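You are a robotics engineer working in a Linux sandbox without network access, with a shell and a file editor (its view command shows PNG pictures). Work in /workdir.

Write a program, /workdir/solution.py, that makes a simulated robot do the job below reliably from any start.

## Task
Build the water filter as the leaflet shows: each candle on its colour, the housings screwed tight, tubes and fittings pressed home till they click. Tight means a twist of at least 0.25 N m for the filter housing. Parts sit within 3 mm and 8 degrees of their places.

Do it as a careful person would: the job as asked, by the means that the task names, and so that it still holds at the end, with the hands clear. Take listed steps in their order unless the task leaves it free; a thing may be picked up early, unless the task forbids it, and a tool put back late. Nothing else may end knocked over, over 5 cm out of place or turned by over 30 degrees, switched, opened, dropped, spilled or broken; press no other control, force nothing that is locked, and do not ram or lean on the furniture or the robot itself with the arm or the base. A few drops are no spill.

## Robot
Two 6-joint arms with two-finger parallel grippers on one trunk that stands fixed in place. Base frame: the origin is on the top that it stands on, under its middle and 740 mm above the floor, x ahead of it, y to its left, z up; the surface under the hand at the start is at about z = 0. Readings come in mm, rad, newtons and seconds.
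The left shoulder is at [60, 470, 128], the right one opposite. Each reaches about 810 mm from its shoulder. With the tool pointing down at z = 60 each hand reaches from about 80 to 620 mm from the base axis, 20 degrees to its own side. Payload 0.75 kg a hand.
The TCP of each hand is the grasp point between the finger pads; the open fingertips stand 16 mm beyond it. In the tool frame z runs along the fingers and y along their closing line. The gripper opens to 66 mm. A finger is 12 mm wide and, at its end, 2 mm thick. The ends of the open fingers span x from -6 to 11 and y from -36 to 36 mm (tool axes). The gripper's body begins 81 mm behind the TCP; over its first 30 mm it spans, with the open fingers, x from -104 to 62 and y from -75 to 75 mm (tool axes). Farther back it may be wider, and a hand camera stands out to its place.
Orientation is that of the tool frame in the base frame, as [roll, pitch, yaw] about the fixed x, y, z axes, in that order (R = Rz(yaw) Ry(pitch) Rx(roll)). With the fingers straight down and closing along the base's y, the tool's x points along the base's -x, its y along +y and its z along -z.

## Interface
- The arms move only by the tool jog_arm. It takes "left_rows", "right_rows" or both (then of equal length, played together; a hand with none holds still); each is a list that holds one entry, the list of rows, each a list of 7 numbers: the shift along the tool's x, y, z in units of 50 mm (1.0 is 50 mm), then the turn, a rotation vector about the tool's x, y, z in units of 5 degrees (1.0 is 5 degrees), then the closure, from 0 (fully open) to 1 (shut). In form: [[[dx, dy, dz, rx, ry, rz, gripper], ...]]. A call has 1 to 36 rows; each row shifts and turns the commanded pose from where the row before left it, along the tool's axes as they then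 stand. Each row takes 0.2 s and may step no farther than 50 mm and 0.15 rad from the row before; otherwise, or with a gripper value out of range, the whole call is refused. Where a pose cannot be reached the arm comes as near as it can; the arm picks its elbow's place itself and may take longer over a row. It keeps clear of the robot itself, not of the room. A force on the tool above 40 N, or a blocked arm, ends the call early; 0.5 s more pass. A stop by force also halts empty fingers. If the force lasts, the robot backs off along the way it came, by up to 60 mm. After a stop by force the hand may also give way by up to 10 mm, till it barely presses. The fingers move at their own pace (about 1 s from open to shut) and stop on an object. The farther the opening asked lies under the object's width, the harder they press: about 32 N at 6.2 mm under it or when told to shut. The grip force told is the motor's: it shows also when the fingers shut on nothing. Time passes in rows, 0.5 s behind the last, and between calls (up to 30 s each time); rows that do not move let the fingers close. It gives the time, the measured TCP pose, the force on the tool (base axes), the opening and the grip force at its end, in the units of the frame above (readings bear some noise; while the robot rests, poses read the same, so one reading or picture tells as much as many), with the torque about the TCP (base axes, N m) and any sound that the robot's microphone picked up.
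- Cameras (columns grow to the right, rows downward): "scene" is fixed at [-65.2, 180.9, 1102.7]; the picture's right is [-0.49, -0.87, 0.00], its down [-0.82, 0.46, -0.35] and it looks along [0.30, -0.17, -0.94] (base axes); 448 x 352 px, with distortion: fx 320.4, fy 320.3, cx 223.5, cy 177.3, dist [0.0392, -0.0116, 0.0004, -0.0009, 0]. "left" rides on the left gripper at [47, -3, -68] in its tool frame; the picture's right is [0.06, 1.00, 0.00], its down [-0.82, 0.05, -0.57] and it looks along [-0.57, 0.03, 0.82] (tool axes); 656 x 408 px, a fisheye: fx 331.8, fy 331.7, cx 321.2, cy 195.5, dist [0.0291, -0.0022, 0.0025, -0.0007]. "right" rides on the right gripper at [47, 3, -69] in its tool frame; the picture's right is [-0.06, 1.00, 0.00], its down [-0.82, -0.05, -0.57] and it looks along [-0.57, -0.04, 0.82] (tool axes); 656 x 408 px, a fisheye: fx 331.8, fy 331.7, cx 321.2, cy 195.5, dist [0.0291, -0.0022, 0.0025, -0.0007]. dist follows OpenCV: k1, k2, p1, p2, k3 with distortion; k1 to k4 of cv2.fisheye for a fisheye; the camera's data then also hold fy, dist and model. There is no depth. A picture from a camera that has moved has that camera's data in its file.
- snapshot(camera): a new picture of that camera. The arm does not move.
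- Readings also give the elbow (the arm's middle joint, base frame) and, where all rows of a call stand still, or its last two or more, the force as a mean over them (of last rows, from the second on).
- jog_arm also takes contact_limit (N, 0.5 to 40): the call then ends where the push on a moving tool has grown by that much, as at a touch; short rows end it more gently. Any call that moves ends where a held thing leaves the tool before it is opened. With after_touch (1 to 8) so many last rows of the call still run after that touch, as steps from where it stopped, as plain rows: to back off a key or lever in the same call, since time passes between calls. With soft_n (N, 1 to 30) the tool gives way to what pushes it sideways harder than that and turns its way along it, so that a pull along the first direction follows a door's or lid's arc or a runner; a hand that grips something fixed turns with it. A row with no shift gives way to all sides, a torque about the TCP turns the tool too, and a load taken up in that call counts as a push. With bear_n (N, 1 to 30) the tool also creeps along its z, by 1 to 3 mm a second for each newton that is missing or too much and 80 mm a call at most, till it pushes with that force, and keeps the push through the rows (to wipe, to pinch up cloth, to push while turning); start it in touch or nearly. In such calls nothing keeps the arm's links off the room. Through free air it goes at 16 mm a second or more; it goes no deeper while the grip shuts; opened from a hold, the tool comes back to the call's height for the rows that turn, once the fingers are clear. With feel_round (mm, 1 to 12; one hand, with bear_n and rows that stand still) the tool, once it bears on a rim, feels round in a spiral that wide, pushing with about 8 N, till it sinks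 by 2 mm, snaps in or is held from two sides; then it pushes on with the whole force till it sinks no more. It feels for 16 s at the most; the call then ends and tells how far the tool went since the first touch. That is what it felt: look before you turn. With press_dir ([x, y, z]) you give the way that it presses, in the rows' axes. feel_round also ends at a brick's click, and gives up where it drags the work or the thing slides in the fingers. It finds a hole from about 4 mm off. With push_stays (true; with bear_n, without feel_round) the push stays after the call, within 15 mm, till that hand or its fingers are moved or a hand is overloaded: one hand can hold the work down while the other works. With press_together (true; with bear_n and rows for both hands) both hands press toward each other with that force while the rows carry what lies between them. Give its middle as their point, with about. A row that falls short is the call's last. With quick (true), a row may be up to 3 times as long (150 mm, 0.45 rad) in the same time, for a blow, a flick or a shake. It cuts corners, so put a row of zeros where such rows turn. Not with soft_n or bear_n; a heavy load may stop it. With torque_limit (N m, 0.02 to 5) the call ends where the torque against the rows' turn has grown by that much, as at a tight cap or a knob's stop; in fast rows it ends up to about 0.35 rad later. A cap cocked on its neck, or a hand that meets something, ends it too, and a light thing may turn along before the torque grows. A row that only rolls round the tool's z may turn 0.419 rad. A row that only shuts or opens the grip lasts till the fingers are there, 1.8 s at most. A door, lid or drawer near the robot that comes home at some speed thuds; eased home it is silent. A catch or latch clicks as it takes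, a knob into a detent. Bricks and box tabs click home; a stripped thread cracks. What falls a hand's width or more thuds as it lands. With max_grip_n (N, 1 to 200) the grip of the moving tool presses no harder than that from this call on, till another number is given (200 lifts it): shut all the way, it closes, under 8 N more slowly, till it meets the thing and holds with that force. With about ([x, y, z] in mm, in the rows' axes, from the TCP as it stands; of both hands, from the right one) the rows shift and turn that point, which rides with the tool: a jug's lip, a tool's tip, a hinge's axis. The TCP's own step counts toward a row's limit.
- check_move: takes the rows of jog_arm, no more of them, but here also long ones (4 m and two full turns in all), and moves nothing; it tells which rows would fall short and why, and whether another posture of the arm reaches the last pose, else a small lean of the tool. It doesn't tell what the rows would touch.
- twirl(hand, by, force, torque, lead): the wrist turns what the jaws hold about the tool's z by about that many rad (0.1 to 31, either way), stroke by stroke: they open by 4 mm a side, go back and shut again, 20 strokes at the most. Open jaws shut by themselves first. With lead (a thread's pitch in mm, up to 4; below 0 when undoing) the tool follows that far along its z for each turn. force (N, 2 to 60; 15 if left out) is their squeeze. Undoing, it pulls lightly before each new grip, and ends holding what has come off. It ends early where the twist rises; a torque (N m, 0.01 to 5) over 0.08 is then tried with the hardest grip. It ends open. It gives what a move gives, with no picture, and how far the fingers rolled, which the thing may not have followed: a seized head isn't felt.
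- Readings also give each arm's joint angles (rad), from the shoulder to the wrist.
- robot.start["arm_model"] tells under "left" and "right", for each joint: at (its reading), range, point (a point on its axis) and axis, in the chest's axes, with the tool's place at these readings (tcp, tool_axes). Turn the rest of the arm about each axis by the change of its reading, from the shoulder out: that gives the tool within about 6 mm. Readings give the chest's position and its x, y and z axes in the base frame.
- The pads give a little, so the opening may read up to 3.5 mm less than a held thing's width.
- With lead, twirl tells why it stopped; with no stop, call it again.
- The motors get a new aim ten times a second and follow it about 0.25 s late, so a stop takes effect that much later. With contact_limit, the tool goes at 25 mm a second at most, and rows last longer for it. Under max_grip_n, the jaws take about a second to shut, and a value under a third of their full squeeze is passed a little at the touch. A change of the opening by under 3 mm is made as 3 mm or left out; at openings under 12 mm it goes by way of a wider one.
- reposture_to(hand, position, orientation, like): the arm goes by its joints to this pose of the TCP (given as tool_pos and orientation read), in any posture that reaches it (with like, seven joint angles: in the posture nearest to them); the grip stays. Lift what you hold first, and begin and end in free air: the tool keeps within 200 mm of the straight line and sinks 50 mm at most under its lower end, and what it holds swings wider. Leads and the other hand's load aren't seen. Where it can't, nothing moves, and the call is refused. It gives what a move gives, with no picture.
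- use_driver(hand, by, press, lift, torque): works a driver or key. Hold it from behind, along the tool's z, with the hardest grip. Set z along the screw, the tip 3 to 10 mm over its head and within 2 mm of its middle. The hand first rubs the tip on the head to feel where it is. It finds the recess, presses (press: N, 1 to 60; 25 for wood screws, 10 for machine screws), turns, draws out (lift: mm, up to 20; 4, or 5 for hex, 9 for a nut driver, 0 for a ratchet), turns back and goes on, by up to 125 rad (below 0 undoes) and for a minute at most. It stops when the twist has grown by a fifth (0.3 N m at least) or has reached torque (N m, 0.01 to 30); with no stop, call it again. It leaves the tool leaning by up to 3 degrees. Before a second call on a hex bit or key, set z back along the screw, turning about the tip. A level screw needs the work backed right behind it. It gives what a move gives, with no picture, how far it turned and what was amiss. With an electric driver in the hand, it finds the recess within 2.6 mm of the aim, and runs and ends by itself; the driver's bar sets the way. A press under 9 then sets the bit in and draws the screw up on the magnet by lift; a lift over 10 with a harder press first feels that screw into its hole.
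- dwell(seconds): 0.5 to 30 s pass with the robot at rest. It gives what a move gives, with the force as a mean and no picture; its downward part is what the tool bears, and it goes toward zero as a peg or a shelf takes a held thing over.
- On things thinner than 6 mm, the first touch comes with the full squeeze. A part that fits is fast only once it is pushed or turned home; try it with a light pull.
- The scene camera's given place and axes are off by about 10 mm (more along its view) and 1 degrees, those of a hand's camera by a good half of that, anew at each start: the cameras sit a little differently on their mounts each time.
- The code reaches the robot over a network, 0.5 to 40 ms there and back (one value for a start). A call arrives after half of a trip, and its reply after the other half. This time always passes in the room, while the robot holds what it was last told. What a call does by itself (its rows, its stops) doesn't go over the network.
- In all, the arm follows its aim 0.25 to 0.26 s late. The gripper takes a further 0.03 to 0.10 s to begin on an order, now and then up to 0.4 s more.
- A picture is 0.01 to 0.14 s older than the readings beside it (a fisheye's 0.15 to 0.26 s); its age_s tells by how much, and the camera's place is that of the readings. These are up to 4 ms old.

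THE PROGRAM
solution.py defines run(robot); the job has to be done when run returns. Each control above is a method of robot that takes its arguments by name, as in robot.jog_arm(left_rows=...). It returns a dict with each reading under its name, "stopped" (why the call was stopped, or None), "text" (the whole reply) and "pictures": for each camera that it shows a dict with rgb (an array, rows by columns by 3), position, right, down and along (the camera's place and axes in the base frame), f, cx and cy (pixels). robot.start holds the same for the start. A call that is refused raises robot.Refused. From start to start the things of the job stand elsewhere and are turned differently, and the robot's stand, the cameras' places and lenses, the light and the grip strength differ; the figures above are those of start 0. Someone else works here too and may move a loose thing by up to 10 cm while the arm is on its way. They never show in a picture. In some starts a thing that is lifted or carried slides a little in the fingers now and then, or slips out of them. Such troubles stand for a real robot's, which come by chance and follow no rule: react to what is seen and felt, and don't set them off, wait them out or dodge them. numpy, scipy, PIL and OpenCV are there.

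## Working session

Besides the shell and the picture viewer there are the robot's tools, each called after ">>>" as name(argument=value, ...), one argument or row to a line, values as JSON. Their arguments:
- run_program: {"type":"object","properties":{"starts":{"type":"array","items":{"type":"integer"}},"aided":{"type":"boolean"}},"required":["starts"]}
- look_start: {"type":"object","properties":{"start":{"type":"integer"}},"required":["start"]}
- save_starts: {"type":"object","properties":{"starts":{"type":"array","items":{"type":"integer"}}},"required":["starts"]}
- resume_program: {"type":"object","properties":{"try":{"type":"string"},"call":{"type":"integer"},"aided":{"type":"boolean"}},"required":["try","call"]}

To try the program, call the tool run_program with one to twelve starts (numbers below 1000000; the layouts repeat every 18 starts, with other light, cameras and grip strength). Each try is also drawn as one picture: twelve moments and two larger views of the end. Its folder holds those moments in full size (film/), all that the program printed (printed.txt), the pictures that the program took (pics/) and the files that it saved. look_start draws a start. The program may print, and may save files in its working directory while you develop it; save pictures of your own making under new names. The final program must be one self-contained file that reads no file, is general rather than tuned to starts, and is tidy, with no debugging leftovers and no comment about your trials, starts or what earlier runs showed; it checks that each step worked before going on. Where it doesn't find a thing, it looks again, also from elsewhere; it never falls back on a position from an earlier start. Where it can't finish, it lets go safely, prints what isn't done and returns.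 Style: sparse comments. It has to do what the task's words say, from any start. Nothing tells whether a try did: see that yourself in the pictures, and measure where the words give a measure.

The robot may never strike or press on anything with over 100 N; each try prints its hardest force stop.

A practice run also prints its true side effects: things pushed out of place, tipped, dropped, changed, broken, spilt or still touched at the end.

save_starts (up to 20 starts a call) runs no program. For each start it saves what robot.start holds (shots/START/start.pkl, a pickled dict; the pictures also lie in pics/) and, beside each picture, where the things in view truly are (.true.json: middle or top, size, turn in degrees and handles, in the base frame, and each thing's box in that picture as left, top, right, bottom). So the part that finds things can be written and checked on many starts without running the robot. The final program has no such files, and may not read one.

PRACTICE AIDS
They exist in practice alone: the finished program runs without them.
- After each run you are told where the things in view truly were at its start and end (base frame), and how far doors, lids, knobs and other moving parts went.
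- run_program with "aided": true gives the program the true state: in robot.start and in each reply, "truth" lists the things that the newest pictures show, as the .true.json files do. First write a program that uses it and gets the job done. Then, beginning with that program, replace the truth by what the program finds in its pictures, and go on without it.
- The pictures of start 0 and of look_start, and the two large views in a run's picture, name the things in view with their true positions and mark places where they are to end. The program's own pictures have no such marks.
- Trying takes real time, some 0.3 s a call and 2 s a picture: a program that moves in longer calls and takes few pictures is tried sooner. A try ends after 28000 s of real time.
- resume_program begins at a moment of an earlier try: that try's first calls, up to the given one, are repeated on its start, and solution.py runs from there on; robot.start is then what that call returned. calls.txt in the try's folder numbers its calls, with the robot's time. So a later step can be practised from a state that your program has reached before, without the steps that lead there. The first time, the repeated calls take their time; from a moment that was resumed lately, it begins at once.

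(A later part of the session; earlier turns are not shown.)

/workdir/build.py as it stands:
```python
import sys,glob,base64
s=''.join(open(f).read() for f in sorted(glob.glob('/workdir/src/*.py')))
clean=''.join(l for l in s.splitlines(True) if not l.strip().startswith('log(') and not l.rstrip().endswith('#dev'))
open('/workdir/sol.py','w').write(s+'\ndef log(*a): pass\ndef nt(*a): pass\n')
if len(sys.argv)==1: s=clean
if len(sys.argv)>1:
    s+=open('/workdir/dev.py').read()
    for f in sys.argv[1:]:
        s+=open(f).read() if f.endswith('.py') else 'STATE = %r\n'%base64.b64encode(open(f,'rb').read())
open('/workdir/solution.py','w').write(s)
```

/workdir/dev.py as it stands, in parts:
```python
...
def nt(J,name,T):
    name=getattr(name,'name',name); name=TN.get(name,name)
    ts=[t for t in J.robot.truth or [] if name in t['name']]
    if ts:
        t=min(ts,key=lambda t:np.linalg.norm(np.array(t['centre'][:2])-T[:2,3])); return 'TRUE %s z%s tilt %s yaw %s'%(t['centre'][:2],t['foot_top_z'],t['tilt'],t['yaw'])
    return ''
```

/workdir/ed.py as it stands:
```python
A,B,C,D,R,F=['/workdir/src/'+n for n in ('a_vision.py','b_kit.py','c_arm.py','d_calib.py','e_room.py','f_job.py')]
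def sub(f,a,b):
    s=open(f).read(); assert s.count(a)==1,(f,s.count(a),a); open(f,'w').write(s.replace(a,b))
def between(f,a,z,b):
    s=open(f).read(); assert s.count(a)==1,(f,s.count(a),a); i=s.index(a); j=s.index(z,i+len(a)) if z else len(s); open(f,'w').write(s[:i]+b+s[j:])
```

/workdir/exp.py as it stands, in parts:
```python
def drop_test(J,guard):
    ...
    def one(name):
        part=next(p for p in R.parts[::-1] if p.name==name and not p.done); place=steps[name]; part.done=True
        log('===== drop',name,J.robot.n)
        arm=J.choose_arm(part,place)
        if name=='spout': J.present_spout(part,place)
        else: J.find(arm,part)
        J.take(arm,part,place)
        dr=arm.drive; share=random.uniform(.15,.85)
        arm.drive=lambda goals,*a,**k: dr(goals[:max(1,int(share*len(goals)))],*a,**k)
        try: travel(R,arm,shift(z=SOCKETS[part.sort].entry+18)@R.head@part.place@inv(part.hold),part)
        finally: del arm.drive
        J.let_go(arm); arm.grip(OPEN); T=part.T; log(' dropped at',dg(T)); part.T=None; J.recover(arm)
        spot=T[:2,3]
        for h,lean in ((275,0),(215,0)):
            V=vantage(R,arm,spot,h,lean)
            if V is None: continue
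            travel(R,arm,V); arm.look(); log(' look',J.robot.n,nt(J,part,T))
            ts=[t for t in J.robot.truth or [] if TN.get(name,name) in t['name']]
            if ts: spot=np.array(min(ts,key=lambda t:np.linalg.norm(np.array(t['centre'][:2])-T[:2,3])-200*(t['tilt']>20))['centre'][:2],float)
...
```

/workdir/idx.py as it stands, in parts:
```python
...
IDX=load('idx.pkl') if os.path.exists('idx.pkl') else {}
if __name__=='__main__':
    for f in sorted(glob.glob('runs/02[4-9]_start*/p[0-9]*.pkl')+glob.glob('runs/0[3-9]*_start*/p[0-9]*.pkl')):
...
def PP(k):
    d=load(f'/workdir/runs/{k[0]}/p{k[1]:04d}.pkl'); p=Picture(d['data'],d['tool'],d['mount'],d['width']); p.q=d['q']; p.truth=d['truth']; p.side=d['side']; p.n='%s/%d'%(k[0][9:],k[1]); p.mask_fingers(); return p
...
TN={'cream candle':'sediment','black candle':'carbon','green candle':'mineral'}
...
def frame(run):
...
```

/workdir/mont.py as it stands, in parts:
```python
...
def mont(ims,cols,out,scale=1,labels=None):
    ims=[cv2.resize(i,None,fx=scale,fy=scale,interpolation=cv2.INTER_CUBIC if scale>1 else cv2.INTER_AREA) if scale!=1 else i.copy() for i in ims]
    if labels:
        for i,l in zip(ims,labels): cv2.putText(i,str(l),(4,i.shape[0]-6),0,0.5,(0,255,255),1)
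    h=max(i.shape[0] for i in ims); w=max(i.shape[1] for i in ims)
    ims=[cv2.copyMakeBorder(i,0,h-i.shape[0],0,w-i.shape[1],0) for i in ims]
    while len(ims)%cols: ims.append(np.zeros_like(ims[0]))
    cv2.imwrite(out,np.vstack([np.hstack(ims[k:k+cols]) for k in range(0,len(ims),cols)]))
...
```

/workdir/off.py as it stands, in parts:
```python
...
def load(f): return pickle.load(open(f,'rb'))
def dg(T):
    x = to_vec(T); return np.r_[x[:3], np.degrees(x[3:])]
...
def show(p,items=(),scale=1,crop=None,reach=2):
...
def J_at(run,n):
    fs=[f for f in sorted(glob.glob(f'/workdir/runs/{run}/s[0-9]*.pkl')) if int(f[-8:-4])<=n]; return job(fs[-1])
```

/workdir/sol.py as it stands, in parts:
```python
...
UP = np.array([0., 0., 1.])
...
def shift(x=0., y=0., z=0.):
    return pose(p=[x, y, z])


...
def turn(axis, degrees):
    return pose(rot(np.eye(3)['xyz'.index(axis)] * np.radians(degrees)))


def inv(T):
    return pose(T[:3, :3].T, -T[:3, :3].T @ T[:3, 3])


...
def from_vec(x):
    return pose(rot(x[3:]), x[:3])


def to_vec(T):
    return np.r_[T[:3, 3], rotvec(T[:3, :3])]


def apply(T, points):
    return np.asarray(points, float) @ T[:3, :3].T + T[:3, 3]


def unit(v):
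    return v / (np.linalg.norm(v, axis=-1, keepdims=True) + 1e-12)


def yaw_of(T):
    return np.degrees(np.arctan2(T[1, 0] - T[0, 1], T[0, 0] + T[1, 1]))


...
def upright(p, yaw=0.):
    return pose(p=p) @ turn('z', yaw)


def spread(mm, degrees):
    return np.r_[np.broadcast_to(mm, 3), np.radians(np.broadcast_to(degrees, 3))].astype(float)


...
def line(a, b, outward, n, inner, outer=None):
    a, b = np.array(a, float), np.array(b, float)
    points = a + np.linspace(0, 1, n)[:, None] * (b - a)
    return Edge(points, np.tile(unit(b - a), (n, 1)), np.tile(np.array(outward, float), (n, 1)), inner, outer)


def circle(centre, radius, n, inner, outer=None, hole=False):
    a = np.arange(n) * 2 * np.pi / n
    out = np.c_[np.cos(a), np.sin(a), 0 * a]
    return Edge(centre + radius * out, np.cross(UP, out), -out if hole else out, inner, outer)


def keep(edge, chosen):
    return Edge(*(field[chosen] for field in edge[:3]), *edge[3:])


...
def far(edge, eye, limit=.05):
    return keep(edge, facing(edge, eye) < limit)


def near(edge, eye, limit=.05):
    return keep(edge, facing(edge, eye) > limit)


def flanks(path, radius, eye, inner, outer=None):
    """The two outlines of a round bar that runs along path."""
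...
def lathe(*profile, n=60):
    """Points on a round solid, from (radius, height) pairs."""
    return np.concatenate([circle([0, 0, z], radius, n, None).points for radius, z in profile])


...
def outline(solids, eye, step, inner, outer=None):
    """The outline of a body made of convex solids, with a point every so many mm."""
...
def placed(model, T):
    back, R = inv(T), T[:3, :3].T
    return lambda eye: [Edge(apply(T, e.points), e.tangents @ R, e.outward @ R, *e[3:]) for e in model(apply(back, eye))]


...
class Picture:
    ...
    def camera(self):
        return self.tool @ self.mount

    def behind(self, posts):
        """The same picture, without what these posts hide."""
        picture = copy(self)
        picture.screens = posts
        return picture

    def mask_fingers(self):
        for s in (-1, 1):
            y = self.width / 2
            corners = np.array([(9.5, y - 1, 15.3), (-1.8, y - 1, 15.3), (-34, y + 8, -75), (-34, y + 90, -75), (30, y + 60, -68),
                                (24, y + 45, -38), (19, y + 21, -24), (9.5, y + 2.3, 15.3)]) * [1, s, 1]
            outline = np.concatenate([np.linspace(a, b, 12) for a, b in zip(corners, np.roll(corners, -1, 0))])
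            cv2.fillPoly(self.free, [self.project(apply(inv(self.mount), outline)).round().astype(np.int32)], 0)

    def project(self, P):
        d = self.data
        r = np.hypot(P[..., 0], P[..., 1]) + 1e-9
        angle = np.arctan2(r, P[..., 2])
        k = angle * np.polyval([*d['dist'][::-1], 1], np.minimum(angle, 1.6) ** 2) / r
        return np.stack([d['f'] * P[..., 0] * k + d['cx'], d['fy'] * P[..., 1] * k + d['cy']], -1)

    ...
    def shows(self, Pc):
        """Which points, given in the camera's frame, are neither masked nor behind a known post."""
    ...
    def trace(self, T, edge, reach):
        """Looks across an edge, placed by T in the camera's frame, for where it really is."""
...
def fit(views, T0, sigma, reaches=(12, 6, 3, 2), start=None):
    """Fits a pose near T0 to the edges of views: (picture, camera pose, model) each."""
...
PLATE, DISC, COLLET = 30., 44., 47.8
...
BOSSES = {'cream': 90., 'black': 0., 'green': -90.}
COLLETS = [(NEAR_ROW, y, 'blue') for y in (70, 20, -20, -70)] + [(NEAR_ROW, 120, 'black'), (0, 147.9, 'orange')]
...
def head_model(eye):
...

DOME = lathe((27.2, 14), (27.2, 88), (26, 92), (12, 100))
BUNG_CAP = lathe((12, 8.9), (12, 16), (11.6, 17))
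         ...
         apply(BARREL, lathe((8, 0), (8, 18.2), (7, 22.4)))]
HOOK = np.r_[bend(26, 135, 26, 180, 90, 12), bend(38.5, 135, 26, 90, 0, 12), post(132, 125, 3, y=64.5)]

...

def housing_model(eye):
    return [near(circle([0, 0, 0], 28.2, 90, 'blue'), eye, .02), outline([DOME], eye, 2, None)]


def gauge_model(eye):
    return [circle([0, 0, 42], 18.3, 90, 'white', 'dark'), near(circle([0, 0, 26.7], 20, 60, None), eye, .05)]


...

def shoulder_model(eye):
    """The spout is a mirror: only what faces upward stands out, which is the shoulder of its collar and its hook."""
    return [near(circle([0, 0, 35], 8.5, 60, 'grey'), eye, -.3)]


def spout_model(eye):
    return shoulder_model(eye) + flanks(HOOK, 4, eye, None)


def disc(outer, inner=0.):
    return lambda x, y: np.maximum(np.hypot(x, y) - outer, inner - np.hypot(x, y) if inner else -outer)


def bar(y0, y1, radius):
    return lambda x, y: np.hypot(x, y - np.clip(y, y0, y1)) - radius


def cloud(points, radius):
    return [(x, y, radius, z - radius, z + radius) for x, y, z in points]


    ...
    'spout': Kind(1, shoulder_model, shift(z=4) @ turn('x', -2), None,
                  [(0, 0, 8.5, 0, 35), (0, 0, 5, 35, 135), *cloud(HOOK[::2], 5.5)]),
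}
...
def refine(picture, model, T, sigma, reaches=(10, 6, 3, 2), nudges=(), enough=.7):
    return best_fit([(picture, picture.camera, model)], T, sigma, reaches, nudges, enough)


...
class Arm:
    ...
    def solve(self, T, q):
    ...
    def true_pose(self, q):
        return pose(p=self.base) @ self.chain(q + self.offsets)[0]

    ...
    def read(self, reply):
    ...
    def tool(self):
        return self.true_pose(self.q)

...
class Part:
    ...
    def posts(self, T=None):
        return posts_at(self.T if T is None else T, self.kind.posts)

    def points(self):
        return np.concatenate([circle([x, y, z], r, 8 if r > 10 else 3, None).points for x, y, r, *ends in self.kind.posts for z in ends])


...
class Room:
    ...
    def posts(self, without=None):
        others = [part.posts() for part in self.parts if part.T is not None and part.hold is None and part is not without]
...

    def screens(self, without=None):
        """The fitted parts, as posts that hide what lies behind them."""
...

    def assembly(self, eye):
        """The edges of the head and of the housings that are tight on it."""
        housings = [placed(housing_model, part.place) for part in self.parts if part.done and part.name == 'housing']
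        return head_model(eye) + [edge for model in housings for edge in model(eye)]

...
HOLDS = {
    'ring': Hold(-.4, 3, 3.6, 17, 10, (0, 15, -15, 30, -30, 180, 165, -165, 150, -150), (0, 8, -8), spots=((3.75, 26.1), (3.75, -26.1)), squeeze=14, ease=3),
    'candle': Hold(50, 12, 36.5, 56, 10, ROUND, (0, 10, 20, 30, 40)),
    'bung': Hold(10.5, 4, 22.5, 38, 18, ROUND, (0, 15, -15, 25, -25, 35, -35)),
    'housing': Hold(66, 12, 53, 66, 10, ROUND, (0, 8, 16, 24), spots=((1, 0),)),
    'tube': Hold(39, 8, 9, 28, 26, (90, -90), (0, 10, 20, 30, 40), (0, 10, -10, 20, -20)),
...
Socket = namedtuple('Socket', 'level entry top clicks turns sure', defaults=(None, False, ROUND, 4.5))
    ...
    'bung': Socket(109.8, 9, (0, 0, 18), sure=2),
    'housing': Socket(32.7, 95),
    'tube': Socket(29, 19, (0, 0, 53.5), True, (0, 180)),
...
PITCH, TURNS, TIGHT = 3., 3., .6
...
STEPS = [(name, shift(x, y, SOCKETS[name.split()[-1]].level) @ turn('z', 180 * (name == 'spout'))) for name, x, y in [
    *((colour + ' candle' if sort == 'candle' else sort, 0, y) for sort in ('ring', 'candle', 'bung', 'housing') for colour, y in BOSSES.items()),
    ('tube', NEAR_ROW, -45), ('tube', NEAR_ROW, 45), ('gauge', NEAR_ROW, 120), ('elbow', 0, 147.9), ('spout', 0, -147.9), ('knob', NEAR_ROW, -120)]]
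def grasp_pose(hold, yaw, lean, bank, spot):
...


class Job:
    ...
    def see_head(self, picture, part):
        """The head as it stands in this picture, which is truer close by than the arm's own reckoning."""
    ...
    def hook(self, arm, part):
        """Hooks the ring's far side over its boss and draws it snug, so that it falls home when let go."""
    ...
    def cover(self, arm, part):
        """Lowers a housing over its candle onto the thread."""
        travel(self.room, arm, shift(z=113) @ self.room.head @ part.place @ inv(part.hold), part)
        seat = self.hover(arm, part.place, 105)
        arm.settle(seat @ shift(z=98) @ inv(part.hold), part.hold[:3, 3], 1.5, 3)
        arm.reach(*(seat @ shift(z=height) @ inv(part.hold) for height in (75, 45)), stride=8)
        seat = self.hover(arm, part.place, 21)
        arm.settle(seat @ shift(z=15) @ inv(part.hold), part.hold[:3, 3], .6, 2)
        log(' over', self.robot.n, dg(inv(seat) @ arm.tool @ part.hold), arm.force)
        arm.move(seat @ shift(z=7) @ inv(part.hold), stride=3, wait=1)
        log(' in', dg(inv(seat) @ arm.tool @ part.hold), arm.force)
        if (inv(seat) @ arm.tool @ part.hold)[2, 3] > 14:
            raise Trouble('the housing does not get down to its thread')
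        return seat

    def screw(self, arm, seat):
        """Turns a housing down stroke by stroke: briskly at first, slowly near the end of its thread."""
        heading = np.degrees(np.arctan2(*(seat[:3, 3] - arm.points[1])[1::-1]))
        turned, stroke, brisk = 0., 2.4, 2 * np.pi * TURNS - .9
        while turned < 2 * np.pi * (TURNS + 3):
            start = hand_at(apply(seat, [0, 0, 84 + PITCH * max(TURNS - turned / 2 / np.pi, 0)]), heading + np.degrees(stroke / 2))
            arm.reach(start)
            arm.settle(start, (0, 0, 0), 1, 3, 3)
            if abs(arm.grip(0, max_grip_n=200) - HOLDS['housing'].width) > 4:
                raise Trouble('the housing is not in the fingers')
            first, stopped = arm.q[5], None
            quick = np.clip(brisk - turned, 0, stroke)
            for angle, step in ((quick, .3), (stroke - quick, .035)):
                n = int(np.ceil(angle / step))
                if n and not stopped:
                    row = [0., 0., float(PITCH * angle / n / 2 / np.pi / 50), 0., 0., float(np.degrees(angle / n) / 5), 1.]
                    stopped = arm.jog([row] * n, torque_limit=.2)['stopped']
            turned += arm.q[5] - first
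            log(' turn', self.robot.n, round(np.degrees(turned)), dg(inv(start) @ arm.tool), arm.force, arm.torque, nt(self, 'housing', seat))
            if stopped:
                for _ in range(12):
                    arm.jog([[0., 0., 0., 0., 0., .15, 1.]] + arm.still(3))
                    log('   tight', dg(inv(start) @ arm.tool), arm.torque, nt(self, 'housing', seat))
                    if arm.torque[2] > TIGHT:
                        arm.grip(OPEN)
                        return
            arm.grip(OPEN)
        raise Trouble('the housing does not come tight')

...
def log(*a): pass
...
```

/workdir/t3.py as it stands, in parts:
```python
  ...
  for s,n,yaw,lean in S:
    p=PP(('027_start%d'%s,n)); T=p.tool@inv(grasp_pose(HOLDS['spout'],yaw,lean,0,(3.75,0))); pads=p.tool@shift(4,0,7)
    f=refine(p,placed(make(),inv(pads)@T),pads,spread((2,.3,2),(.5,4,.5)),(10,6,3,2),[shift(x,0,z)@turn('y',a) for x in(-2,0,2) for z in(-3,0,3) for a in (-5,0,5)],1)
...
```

```bash
cd /workdir && export OMP_NUM_THREADS=1 && cat > e1.py <<'E'
from ed import *
between(B,"def shoulder_model(eye):","def disc(",'''def shoulder_model(eye):
    """The spout is a mirror: what faces upward stands out best, which is the shoulder of its collar and its hook."""
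    edge, toward = outline([COLLAR[60:]], eye, .7, 'grey'), unit(eye * [1, 1, 0])
    beside = np.abs(edge.points @ np.cross(UP, toward)) > 5.3
    return [keep(edge, beside | (edge.points @ toward > 0)), near(circle([0, 0, 38.4], 4.7, 30, None), eye, .2)]


def spout_model(eye):
    return shoulder_model(eye) + flanks(HOOK, 4, eye, None)


def spout_foot_model(eye):
    edge = outline([COLLAR, lathe((3.7, -2), (4.63, -1), (4.7, 60))], eye, 1., None)
    return shoulder_model(eye) + [keep(edge, edge.points[:, 2] < 34)]


''')
sub(B,"HOOK = np.r_","COLLAR = lathe((8.5, 18.7), (8.5, 35), (4.7, 38.4))\nHOOK = np.r_")
sub(B,"*cloud(HOOK[::2], 5.5)]),","*cloud(HOOK[::2], 5.5)], whole=spout_foot_model),")
E
python3 e1.py; python3 build.py exp.py; cat > t7.py <<'E'
from idx import *
import re
from t3 import S
for s,n,yaw,lean in S:
    run='027_start%d'%s; L=open(f'runs/{run}/log.txt').read(); L=L[L.index('===== spout'):L.index('===== knob')].split('TROUBLE')[0]; J=J_at(run,n)
    hold=inv(grasp_pose(HOLDS['spout'],yaw,lean,0,(3.75,0))); pads=shift(4,0,7); print(s,end='')
    for n in map(int,re.findall(r' hand (\d+)',L)[:4]):
        p=PP((run,n))
        f=refine(p,placed(spout_foot_model,inv(pads)@hold),p.tool@pads,spread((3,.4,3),(2,5,2)),(10,6,3,2,2),[shift(x,0,z)@turn('y',a) for x,z in((0,0),(3,-3),(-3,3)) for a in (-20,-10,0,10,20)],.8)
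        hold=inv(p.tool)@f.T@inv(pads)@hold; part=J.room.parts[-1]; part.T=p.tool@hold
        try: H=J.see_head(p,part)
        except Trouble: H=J.room.head
        o=dg(inv(H@dict(STEPS)['spout'])@part.T); print(' | %d (%.1f %.1f %.0f) t(%.0f %.0f) %d%%'%(n,*o[:5],100*f.hits/max(f.tried,1)),end='')
    print()
E
python3 t7.py
```

```text
15Traceback (most recent call last):
  File "/workdir/t7.py", line 11, in <module>
    try: H=J.see_head(p,part)
           ~~~~~~~~~~^^^^^^^^
  File "/workdir/sol.py", line 1309, in see_head
    log(' head', dg(inv(room.head) @ found.T), found.hits, found.tried)
                 ^^
NameError: name 'dg' is not defined
```

```bash
cd /workdir && export OMP_NUM_THREADS=1 && sed -i 's/def nt(\*a): pass\\n/def nt(*a): pass\\ndef dg(*a): pass\\n/' build.py && python3 build.py exp.py && python3 t7.py
```

```text
15 | 997 (-1.6 -7.2 28) t(-1 -3) 75% | 1013 (-2.2 0.7 17) t(-1 -0) 80% | 1017 (-6.6 4.8 32) t(0 -1) 81% | 1023 (-8.2 6.4 17) t(-1 -3) 82%
16 | 877 (1.7 -1.9 24) t(1 1) 88% | 892 (-3.0 0.7 18) t(2 4) 79% | 896 (-6.8 3.5 26) t(3 4) 77% | 908 (2.5 -8.1 -5) t(-4 -5) 61%
17 | 855 (2.0 2.4 26) t(-0 -1) 74% | 864 (-4.3 -0.7 17) t(-0 4) 82% | 868 (-1.4 4.1 26) t(1 0) 79% | 884 (-4.7 0.4 18) t(-0 7) 76%
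18 | 1218 (2.1 2.9 27) t(1 -2) 84% | 1232 (3.3 -1.8 1) t(1 -1) 80%
19 | 959 (7.3 -0.1 19) t(-1 -3) 85% | 965 (4.0 -2.2 8) t(-1 -2) 77%
20 | 916 (4.0 -1.1 28) t(-0 -1) 93%
22 | 1045 (5.6 -0.7 24) t(1 -0) 89% | 1052 (3.8 -2.4 8) t(-0 -1) 74%
25 | 939 (-2.9 0.7 26) t(0 2) 87% | 955 (-3.1 -0.6 17) t(2 8) 77% | 959 (-9.2 5.0 29) t(3 6) 72% | 965 (-9.3 3.8 13) t(1 6) 80%
29 | 860 (1.2 -1.0 28) t(-1 -2) 82% | 871 (0.4 -0.2 2) t(-1 -1) 69% | 875 (-2.2 10.3 26) t(-2 -0) 94% | 889 (-3.0 -0.3 18) t(-0 3) 86%
```

```bash
cd /workdir && export OMP_NUM_THREADS=1 && cat > t8.py <<'E'
from idx import *
ims=[]
for s,n,yaw in ((18,1232,-25),(19,965,-25),(22,1052,-25),(25,955,-25)):
    run='027_start%d'%s; J=J_at(run,n); p=PP((run,n)); R=J.room; part=R.parts[-1]
    hold=inv(grasp_pose(HOLDS['spout'],yaw,42,0,(3.75,0))); pads=shift(4,0,7)
    f=refine(p,placed(spout_foot_model,inv(pads)@hold),p.tool@pads,spread((3,.4,3),(2,5,2)),(10,6,3,2,2),[shift(x,0,z) for x,z in((0,0),(3,-3),(-3,3),(3,3))],.8)
    part.T=f.T@inv(pads)@hold
    q=p.behind(R.screens(part)+list(part.posts()+[0,0,1,0,0])); pl=dict(STEPS)['spout']
    for sg in (spread((3,3,1),(.15,.15,.5)),spread(5,(.15,.15,.5)),spread(5,2)):
        f=refine(q,R.assembly,R.head,sg,(14,8,5,3,2,2)); print(s,dg(inv(R.head@pl)@f.T@pl),f.hits,f.tried,'foot',dg(inv(f.T@pl)@part.T)[:3])
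    ims.append(show(q,[(f.T,R.assembly),(part.T,spout_foot_model)],1.5)[:300,160:820])
mont(ims,2,'v/a.png')
E
python3 t8.py
```

```text
18 [-3.73  0.71  2.06  0.04  0.13  1.04] 108 163 foot [ 3.26 -1.94  1.09]
18 [-3.74  0.79  2.13  0.03  0.14  0.99] 106 161 foot [ 3.27 -2.01  1.02]
18 [-4.2   1.1   2.53  0.18  0.41  1.16] 109 163 foot [ 3.71 -2.35  0.65]
19 [-2.42 -1.09  2.51 -0.31  0.17  0.23] 136 225 foot [ 3.33 -1.31  8.46]
19 [-2.94 -0.07  3.37 -0.21  0.24  0.27] 147 242 foot [ 3.85 -2.33  7.61]
19 [-2.1  -0.28  3.07 -0.45  0.72 -0.72] 157 244 foot [ 2.97 -2.09  7.93]
22 [-4.37 -1.29  1.62 -0.17  0.18  0.28] 133 254 foot [ 3.01 -1.22  8.83]
22 [-4.61 -0.95  1.87 -0.14  0.2   0.29] 146 257 foot [ 3.24 -1.56  8.58]
22 [-2.14 -2.24  0.18 -0.56  0.06 -0.24] 123 245 foot [ 0.8  -0.33 10.27]
25 [ 0.13  0.48  1.17 -0.07  0.24 -0.78] 183 279 foot [-3.15 -0.62 16.67]
25 [ 0.1   0.53  1.21 -0.09  0.25 -0.79] 186 279 foot [-3.12 -0.67 16.63]
25 [-0.08  0.7   1.44 -0.03  0.57 -0.92] 185 281 foot [-3.04 -0.83 16.38]
```

View /workdir/v/a.png

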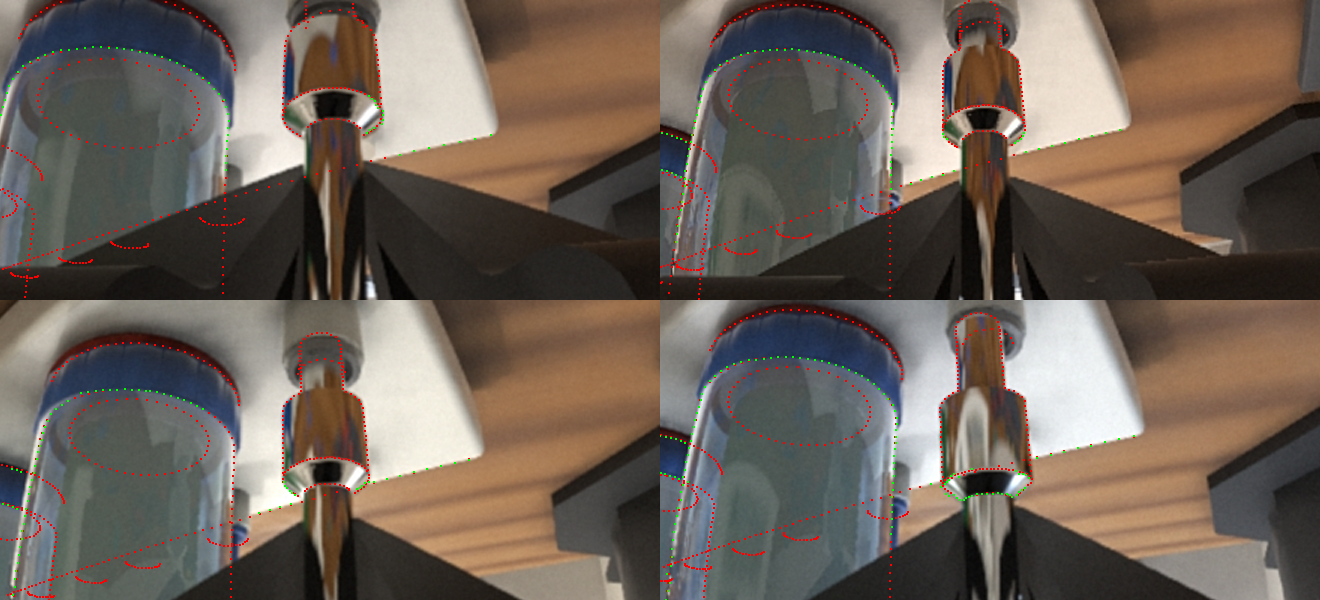

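```bash
cd /workdir && export OMP_NUM_THREADS=1 && cat > t8.py <<'E'
from idx import *
import re
obs=[]
for s in (15,16,19,20,22,25,29):
    run='027_start%d'%s; L=open(f'runs/{run}/log.txt').read(); n0=int(re.search(r'===== tube (\d+)',L)[1])
    for k in IDX:
        if k[0]==run and k[1]>n0:
            J=J_at(run,k[1]); R=J.room; p=PP(k)
            if p.width<25: continue
            q=p.behind(R.screens()); f=refine(q,head_model,R.head,spread((3,3,3),(.4,.4,.5)),(10,5,3,2))
            if f.hits>110 and f.hits>.7*f.tried: obs.append((k,f.T,f.hits))
pickle.dump(obs,open('hobs.pkl','wb')); print(len(obs))
ims=[]
for k,H,h in obs:
    p=PP(k)
    for y in (90,-90):
        c=apply(inv(p.camera)@H,[[0,y,40]]); e=apply(inv(H),p.camera[:3,3])-[0,y,40]; a=np.degrees(np.arctan2(np.hypot(*e[:2]),e[2]))
        if p.shows(c)[0] and np.linalg.norm(c)<215 and a>33: print(p.n,y,h,np.linalg.norm(c).round(),a.round(),end=' | '); ims.append(show(p,[(H@shift(0,y,32.7),housing_model)],2.5,(apply(H,[0,y,45]),65)))
mont(ims[:8],4,'v/a.png')
E
python3 t8.py
```

```text
7Traceback (most recent call last):
  File "/workdir/t8.py", line 19, in <module>
    mont(ims[:8],4,'v/a.png')
    ~~~~^^^^^^^^^^^^^^^^^^^^^
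  File "/workdir/mont.py", line 6, in mont
    h=max(i.shape[0] for i in ims); w=max(i.shape[1] for i in ims)
ValueError: max() iterable argument is empty
```

```bash
cd /workdir && export OMP_NUM_THREADS=1 && cat > t9.py <<'E'
from idx import *
ims=[]
def cr(k,y0,y1,x0,x1,s):
    p=PP(k); im=np.ascontiguousarray(p.data['rgb'][y0:y1,x0:x1,::-1]); ims.append(cv2.resize(im,None,fx=s,fy=s,interpolation=cv2.INTER_CUBIC))
cr(('027_start22',1052),0,102,120,284,4)
for k in (('027_start17',700),('027_start20',877),('027_start20',806)):
    J=J_at(*k); R=J.room; p=PP(k).behind(R.screens()); f=refine(p,R.assembly,R.head,spread((3,3,1),(.15,.15,.5)),(14,8,5,3,2)); ims.append(show(p,[(f.T,R.assembly)]))
mont(ims,2,'v/a.png')
E
python3 t9.py && echo ok
```

```text
ok
```

View /workdir/v/a.png

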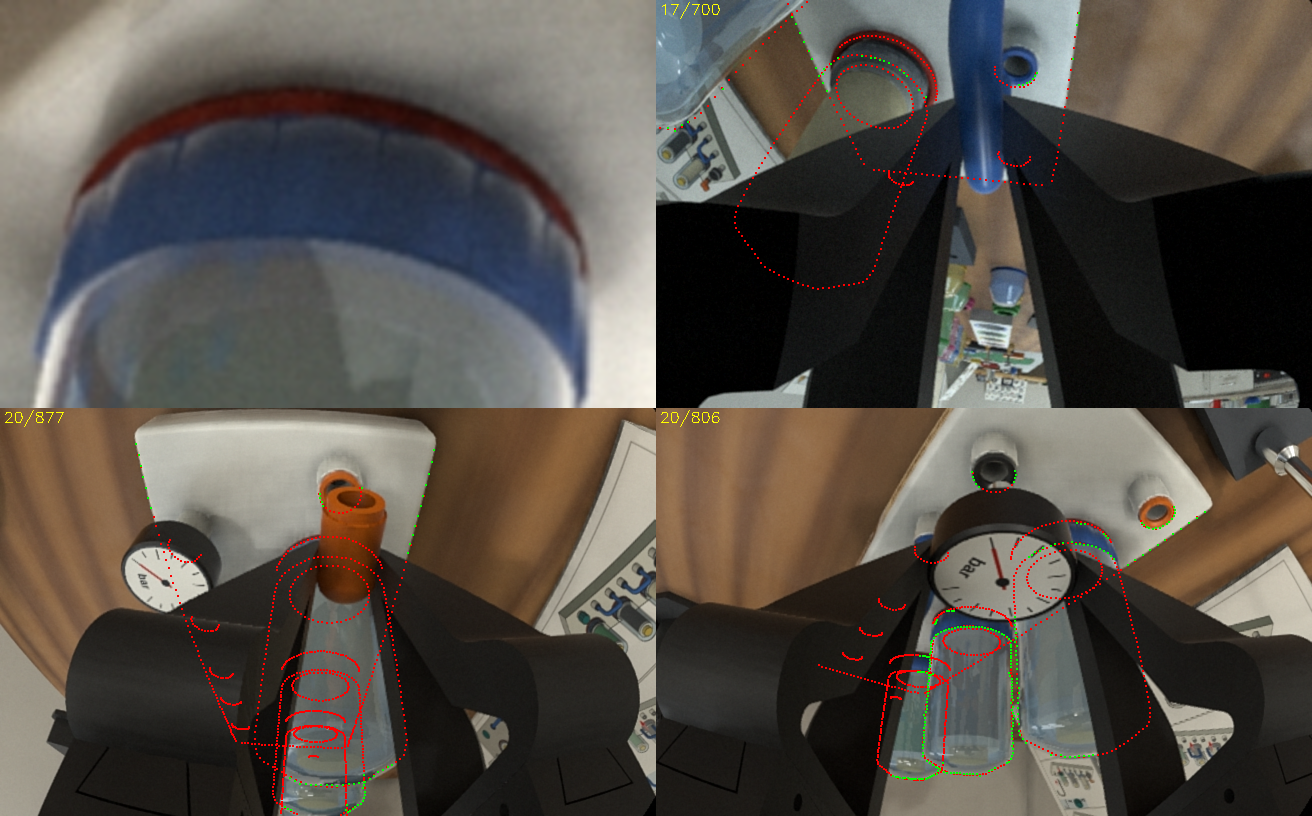

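```bash
cd /workdir && export OMP_NUM_THREADS=1 && cat > ba.py <<'E'
from idx import *
from scipy.spatial import cKDTree
def ba(make,p0,obs,sigma,reaches=(6,4,3,2,2),base=None):
    "shared shape parameters from many (picture, pose) views; poses free within sigma"
    names=list(p0); x=np.array([p0[k] for k in names],float); M=lambda x:make(**dict(zip(names,x))); Ts=[T for p,T in obs]
    for it,reach in enumerate(reaches):
        A=np.eye(len(x))*.3; b=np.zeros(len(x)); ms=[M(x)]+[M(x+.02*e) for e in np.eye(len(x))]; stat=0
        for i,(p,T0) in enumerate(obs):
            if it: Ts[i]=fit([(p,p.camera,ms[0])],T0,sigma,(reach,),Ts[i]).T
            Tc=inv(p.camera)@Ts[i]; eye=inv(Tc)[:3,3]; Es=[m(eye) for m in ms]; tr=[p.trace(Tc,e,reach) for e in Es[0]]
            def res(E,T):
                o=[]
                for e,(P,uv,n,_) in zip(E,tr):
                    if len(uv) and len(e.points):
                        q=p.project(apply(T,e.points)); j=cKDTree(q).query(uv)[1]; t=unit(p.project(apply(T,e.points+.1*e.tangents))-q)[j][:,::-1]*[-1,1]; o.append(((uv-q[j])*t*np.sign((t*n).sum(1))[:,None]).sum(1))
                    else: o.append(np.zeros(len(uv)))
                return o
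            o=res(Es[0],Tc); stat=stat+np.array([[(abs(v)<1).sum(),t[3]] for v,t in zip(o,tr)]); r=np.concatenate(o)
            Jp=np.array([(np.concatenate(res(Es[0],Tc@from_vec(1e-5*e)))-r)*1e5 for e in np.eye(6)]).T; Jx=np.clip(np.array([(np.concatenate(res(E,Tc))-r)/.02 for E in Es[1:]]).T,-8,8)
            w=1/(1+(r/(reach/3))**2); H=np.linalg.inv(Jp.T@(Jp*w[:,None])+np.diag(sigma**-2.)); Cx=Jx.T@(Jp*w[:,None]); y=to_vec(inv(T0)@Ts[i])
            A+=Jx.T@(Jx*w[:,None])-Cx@H@Cx.T; b+=Jx.T@(w*r)-Cx@H@(Jp.T@(w*r)+y/sigma**2)
        x=x-np.linalg.solve(A,b)
    print({k:'%.2f+-%.2f'%v for k,v in zip(names,zip(x,np.sqrt(np.diag(np.linalg.inv(A)))))}); print(' '.join('%d%%'%(100*a/max(b,1)) for a,b in stat))
    return Ts,M(x)
E
cat > t8.py <<'E'
from ba import *
obs=[]
for s in (15,16,17,19,20,22,25,29):
    run='027_start%d'%s; J=J_at(run,61); R=J.room
    for n in (7,10,13,16,19,22,41,44,47,50):
        p=PP((run,n)); a=getattr(J,p.side); p.mount=a.mount; p.tool=a.true_pose(p.q); p.free[4:-4,4:-4]=1; p.mask_fingers()
        f=refine(p,head_model,R.head,spread(3,1),(10,5,3,2))
        if f.hits>150: obs.append((p,f.T))
print(len(obs))
def make(x0,x1,y,z,rh,rl,zl,ro,rho):
    def m(eye):
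        sides=[([x0,-y+8,z],[x0,y-8,z],[-1,0,0],60),([x1,-y+8,z],[x1,y-8,z],[1,0,0],60),([x0+8,y,z],[x1-8,y,z],[0,1,0],30),([x0+8,-y,z],[x1-8,-y,z],[0,-1,0],30)]
        return head_model(eye)+[near(line(*s,'grey','wood'),eye,.03) for s in sides]+[circle([a,b,COLLET],rh,20,c,hole=True) for a,b,c in COLLETS]+[near(circle([a,b,zl],rl,28,c,'grey'),eye,.1) for a,b,c in COLLETS]+[far(circle([0,-147.9,COLLET],ro,28,None,'white'),eye,0),circle([0,-147.9,COLLET],rho,20,'grey',hole=True)]
    return m
Ts,m=ba(make,dict(x0=-90,x1=39.5,y=170,z=2,rh=5,rl=7.9,zl=45,ro=7.9,rho=5.2),obs,spread(3,1))
ims=[]
for i in (2,12,7,17,22,31,8,28):
    p=obs[i][0]; ims.append(show(p,[(Ts[i],m)],3,(apply(Ts[i],[-10,150 if p.side=='left' else -150,40]),54)))
mont(ims,4,'v/a.png')
E
time python3 t8.py
```

```text
74
{'x0': '-89.46+-0.09', 'x1': '39.52+-1.83', 'y': '170.00+-0.11', 'z': '6.94+-0.48', 'rh': '4.96+-0.01', 'rl': '7.93+-0.03', 'zl': '45.49+-0.06', 'ro': '5.47+-0.07', 'rho': '5.16+-0.04'}
91% 96% 86% 96% 98% 96% 97% 94% 55% 37% 95% 97% 78% 89% 57% 0% 100% 0% 75% 67% 58% 47% 24% 50% 96% 95% 96% 96% 90% 54% 26% 51%
real	0m31.502s
user	0m30.116s
sys	0m0.185s
```

View /workdir/v/a.png

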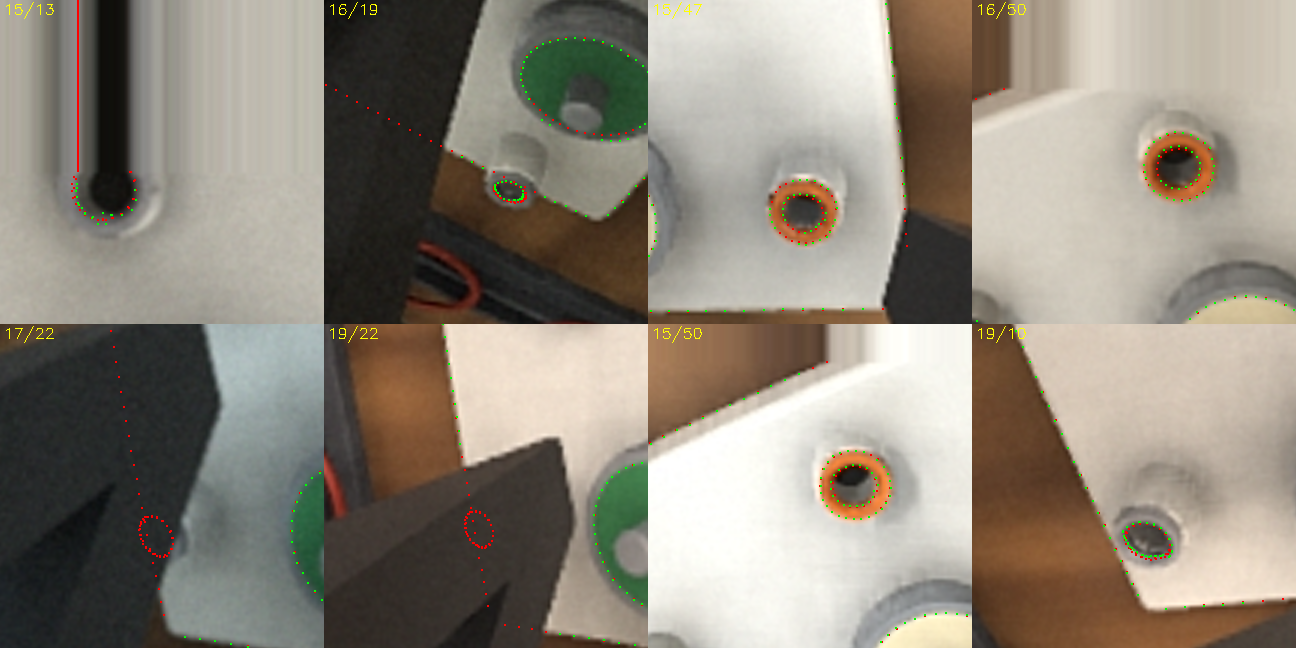

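```bash
cd /workdir && export OMP_NUM_THREADS=1 && cat > e1.py <<'E'
from ed import *
between(B,"def head_model(eye):","def ring_model",'''def plate_sides(z, colour):
    x0, x1, y = -89.9, 39.33, 169.7
    sides = [([x0, -y + 6, z], [x0, y - 6, z], [-1, 0, 0], 60), ([x1, -y + 6, z], [x1, y - 6, z], [1, 0, 0], 60),
             ([x0 + 6, y, z], [x1 - 6, y, z], [0, 1, 0], 30), ([x0 + 6, -y, z], [x1 - 6, -y, z], [0, -1, 0], 30)]
    return [line(*side, colour, 'wood') for side in sides]


def head_model(eye):
    edges = [circle([0, y, DISC], 19.9, 48, colour, 'grey') for colour, y in BOSSES.items()]
    for x, y, colour in COLLETS:
        edges.append(far(circle([x, y, COLLET], 7.88, 28, colour, 'grey'), eye, .1))
        edges.append(near(circle([x, y, 45.5], 7.93, 28, colour, 'grey'), eye, .1))
    edges.append(far(circle([0, -147.9, COLLET], 5.2, 30, 'grey', 'dark', hole=True), eye, .1))
    return edges + [far(side, eye, 0) for side in plate_sides(28.17, 'white')] + [near(side, eye) for side in plate_sides(6.5, 'grey')]


''')
E
python3 e1.py; python3 build.py exp.py; cat > t8.py <<'E'
from ba import *
import re
obs=[]
for s in (15,16,19,20,22,25,29):
    run='027_start%d'%s; L=open(f'runs/{run}/log.txt').read(); ns=[int(re.findall(r'AFTER housing (\d+)',L)[-1])]
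    for name in ('tube','gauge','elbow','spout','knob'): ns.append(int(re.search(r' hand (\d+)',L[L.index('===== '+name):])[1]))
    ns+=[k[1] for k,_,_ in load('hobs.pkl') if k[0]==run]
    for n in ns:
        J=J_at(run,n+2); R=J.room; p=PP((run,n))
        if p.width<50: w=int(p.width*2.4+22); p.free[:300,335-w:335+w]=0
        p=p.behind(R.screens()); f=refine(p,R.assembly,R.head,spread(3,.3),(10,5,3,2)); obs.append((p,upright(f.T[:3,3]*[1,1,0],yaw_of(f.T))))
print(len(obs))
def make(r0,z0,rb,zb,rg,z1,r2,r3,z3,r4):
    D=lathe((rg,20),(rg,z1),(r2,94),(r3,z3),(r4,100.5))
    def h(eye):
        e=outline([D],eye,2,None); return [near(circle([0,0,z0],r0,90,'blue'),eye,.1),far(circle([0,0,zb],rb,90,'blue',hole=True),eye,-.15),keep(e,e.points[:,2]>21)]
    return lambda eye: head_model(eye)+[e for y in (90,0,-90) for e in placed(h,shift(0,y,32.7))(eye)]
Ts,m=ba(make,dict(r0=28.2,z0=1,rb=28.2,zb=14,rg=27.2,z1=89,r2=25,r3=20,z3=98,r4=10),obs,spread(3,.5))
ims=[show(obs[i][0],[(Ts[i],m)]) for i in (0,4)]
mont(ims,2,'v/a.png')
E
time python3 t8.py
```

```text
49
{'r0': '26.83+-0.06', 'z0': '2.02+-0.13', 'rb': '27.59+-0.05', 'zb': '15.45+-0.11', 'rg': '27.15+-0.02', 'z1': '89.62+-0.11', 'r2': '25.17+-0.05', 'r3': '18.28+-0.56', 'z3': '98.14+-0.29', 'r4': '12.79+-0.23'}
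0% 0% 0% 99% 95% 94% 91% 55% 94% 60% 81% 99% 98% 66% 33% 72% 78% 87% 76% 94% 42% 38% 100% 50% 63% 79% 76% 54% 92% 82% 59% 89% 83%
real	0m19.418s
user	0m19.121s
sys	0m0.107s
```

```bash
cd /workdir && export OMP_NUM_THREADS=1 && cat > e1.py <<'E'
from ed import *
sub(B,"DOME = lathe((27.2, 14), (27.2, 88), (26, 92), (12, 100))","DOME = lathe((27.15, 18), (27.15, 88.3), (25.2, 92.7), (18.3, 96.8), (12.8, 99.2))")
between(B,"def housing_model(eye):","def gauge_model",'''def bowl_model(eye):
    glass = outline([DOME], eye, 2, None)
    return [keep(glass, glass.points[:, 2] > 19), far(circle([0, 0, 14.15], 27.6, 90, 'blue', hole=True), eye, -.15)]


def housing_model(eye):
    return [near(circle([0, 0, 0], 28.2, 90, 'blue'), eye, .02), *bowl_model(eye)]


''')
sub(R,"placed(housing_model, part.place)","placed(bowl_model, part.place)")
sub(F,"Socket(32.7, 95)","Socket(34, 94)")
sub(F,"shift(z=113) @","shift(z=112) @"); sub(F,"part.place, 105)","part.place, 104)"); sub(F,"shift(z=98)","shift(z=97)"); sub(F,"part.place, 21)","part.place, 20)")
sub(F,"seat @ shift(z=15) @","seat @ shift(z=13.7) @"); sub(F,"seat @ shift(z=7) @","seat @ shift(z=5.7) @"); sub(F,"[2, 3] > 14:","[2, 3] > 12.7:"); sub(F,"[0, 0, 84 + PITCH","[0, 0, 82.7 + PITCH")
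E
python3 e1.py; python3 build.py exp.py; grep -l "left the tool" runs/*/log.txt runs/*/printed.txt 2>/dev/null | while read f; do echo $f; grep -B3 "left the tool" $f | cut -c1-150 | tail -8; done; ls runs | cut -d_ -f1 | uniq -c | tr '\n' ' '
```

```text
runs/009_start12/log.txt
 take 66 50 [ 0.69 -1.57  1.42  0.15 -0.27 -0.18] 118 120 tool [  0.36   0.21 -44.36   0.04   0.23  -0.39]
 take 71 0 [-0.36 -0.42 -0.49  0.14  0.   -0.01] 112 120 tool [-0.13  0.38 -0.88 -0.01  0.32 -0.05]
 width 54.6 1.2
   #73 t=82 jog_arm stopped in row 5 (right hand): the held thing left the tool; the commanded pose is now the measured one []
runs/015_start12/log.txt
 take 72 0 [ 0.04 -0.57 -0.72  0.06  0.02 -0.07] 111 120 tool [-0.99  0.02 -0.89  0.02  0.08  0.13]
 width 26.4 9.7
 width 26.2
   #75 t=89 jog_arm stopped in row 13 (right hand): the held thing left the tool; the commanded pose is now the measured one []
runs/025_start21/log.txt
 head [-0.04  0.83  0.42 -0.   -0.    0.21] 37 71
 over 1104 [-0.41  0.23 21.99 -0.09 -0.32 -0.08]
 in [ 0.01 -1.61 16.12 -0.36 -0.08  0.11] [  6.  -14.7   4.2]
   #1106 t=1538 jog_arm stopped in row 5 (left hand): the held thing left the tool ['the left tool went since the first touch: [0.2, 0.7, -13.0]']
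runs/025_start27/log.txt
 track 318 [-0.5   0.27 -0.41 -0.08  0.16 -0.  ] 104 137
 at [ 0.04  0.18 -0.29 -0.4   0.17 -0.22]
 width 37.0 33.4
   #322 t=326 jog_arm stopped in row 5 (right hand): the held thing left the tool []
runs/025_start28/log.txt
 head [-1.07  0.98 -0.01  0.04  0.01  0.14] 69 92
 over 869 [ 1.79  0.72 21.14 -0.06 -0.76 -0.16]
 in [-1.44 -3.49 16.17 -0.84  0.18 -0.1 ] [ 2.5 -7.8  6.5]
   #871 t=1131 jog_arm stopped in row 4 (left hand): the held thing left the tool ['the left tool went since the first touch: [-0.7, 1.4, -5.4]']
runs/027_start22/log.txt
 track 110 [ 0.2  -0.53  0.23 -0.02 -0.01  0.  ] 87 87
 at [-0.17  0.17  0.12  0.19  0.2  -0.13]
 width 3.5 13.6
   #118 t=136 jog_arm stopped in row 4 (right hand): the held thing left the tool []
runs/027_start30/log.txt
 track 448 [-0.02 -0.09 -0.51 -0.05  0.07 -0.  ] 81 118
 at [ 0.05 -0.82 -0.53  0.57 -0.48 -0.  ]
 width 53.1 30.9
   #452 t=540 jog_arm stopped in row 4 (right hand): the held thing left the tool []
      1 002       1 003       3 004       1 005       1 006       1 007       6 008       1 009       1 010       1 011       1 012       1 013       1 014       1 015       1 016       1 017       1 018       2 019       1 020       3 021       1 022       1 023      12 024       6 025      12 027 
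```

```bash
cd /workdir && export OMP_NUM_THREADS=1 && cat > fallen.py <<'E'
from idx import *
import re
CASES=[]
for s in (30,32,36):
    run='027_start%d'%s; L=open(f'runs/{run}/log.txt').read()
    for sec in L.split('===== drop ')[1:]:
        name=re.match(r'[a-z ]+',sec)[0].strip(); m=re.search(r'dropped at \[(.*?)\]',sec)
        if not m: continue
        at=np.array(m[1].split(),float)[:3]; ns=list(map(int,re.findall(r' look (\d+)',sec)))
        if not ns: continue
        old=[t['centre'] for k,v in IDX.items() if k[0]==run and k[1]<ns[0] for t in v['truth']]
        ts=[t for n in ns for t in IDX[run,n]['truth'] if TN.get(name,name) in t['name'] and min(np.linalg.norm(np.subtract(old,t['centre']),axis=1))>4]
        CASES.append((run,name,at,ns,ts[-1] if ts else None))
CASES.append(('027_start22','ring',np.array([331.,-442,50]),[123,126],[t for t in IDX['027_start22',123]['truth'] if t['tilt']>20][0]))
CASES.sort(key=lambda c:c[1].split()[-1])
if __name__=='__main__':
    ims=[]
    for run,name,at,ns,t in CASES:
        print(run[9:],name[:7],t and (int(np.linalg.norm(t['centre'][:2]-at[:2])),list(map(int,t['foot_top_z'])),t['tilt']),end=' | ')
        if t and (t['tilt']>10 or name=='ring'):
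            p=PP((run,ns[-1])); im=show(p,[],1.5,(apply(frame(run),t['centre']),54)) if name in('bung','knob','elbow','gauge') else show(p,[],1,(apply(frame(run),t['centre']),81)); ims.append(im)
    mont(ims,8,'v/a.png')
E
python3 fallen.py
```

```text
30 bung (89, [5, 22], 0) | 30 bung (33, [-1, 23], 167) | 30 bung (76, [0, 17], 180) | 32 bung (10, [139, 157], 2) | 32 bung (96, [-8, 27], 49) | 32 bung (152, [0, 17], 0) | 36 bung (7, [-6, 25], 49) | 36 bung (129, [5, 22], 0) | 36 bung (337, [-4, 28], 90) | 30 cream c (86, [-1, 40], 90) | 30 black c (78, [0, 37], 90) | 30 green c (32, [-2, 40], 90) | 32 cream c (69, [0, 75], 0) | 32 black c (34, [-6, 44], 90) | 32 green c (92, [0, 75], 180) | 36 cream c (50, [-2, 40], 90) | 36 black c (3, [30, 105], 0) | 30 elbow (222, [0, 16], 90) | 32 elbow (110, [21, 37], 90) | 36 elbow (31, [7, 38], 99) | 30 gauge (2, [21, 63], 0) | 32 gauge (12, [2, 69], 58) | 36 gauge (62, [0, 42], 180) | 30 housing (253, [-1, 75], 79) | 30 housing (102, [-11, 67], 91) | 32 housing (142, [-6, 83], 105) | 32 housing None | 32 housing None | 36 housing (71, [-9, 91], 110) | 36 housing (67, [-11, 67], 91) | 36 housing (51, [0, 111], 68) | 30 knob None | 36 knob None | 30 ring (40, [0, 4], 180) | 30 ring (4, [134, 139], 1) | 30 ring (43, [2, 38], 151) | 32 ring (75, [-2, 43], 139) | 32 ring (18, [-5, 46], 42) | 32 ring (15, [0, 4], 0) | 36 ring (45, [-1, 29], 154) | 36 ring (5, [0, 14], 9) | 36 ring (25, [-6, 42], 145) | 22 ring (5, [0, 35], 31) | 30 spout None | 32 spout None | 36 spout None | 30 tube (187, [0, 10], 90) | 30 tube (297, [0, 10], 90) | 32 tube (124, [-3, 44], 93) | 32 tube (202, [-1, 21], 90) | 36 tube (54, [0, 10], 90) | 36 tube (49, [-1, 20], 90) | 
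```

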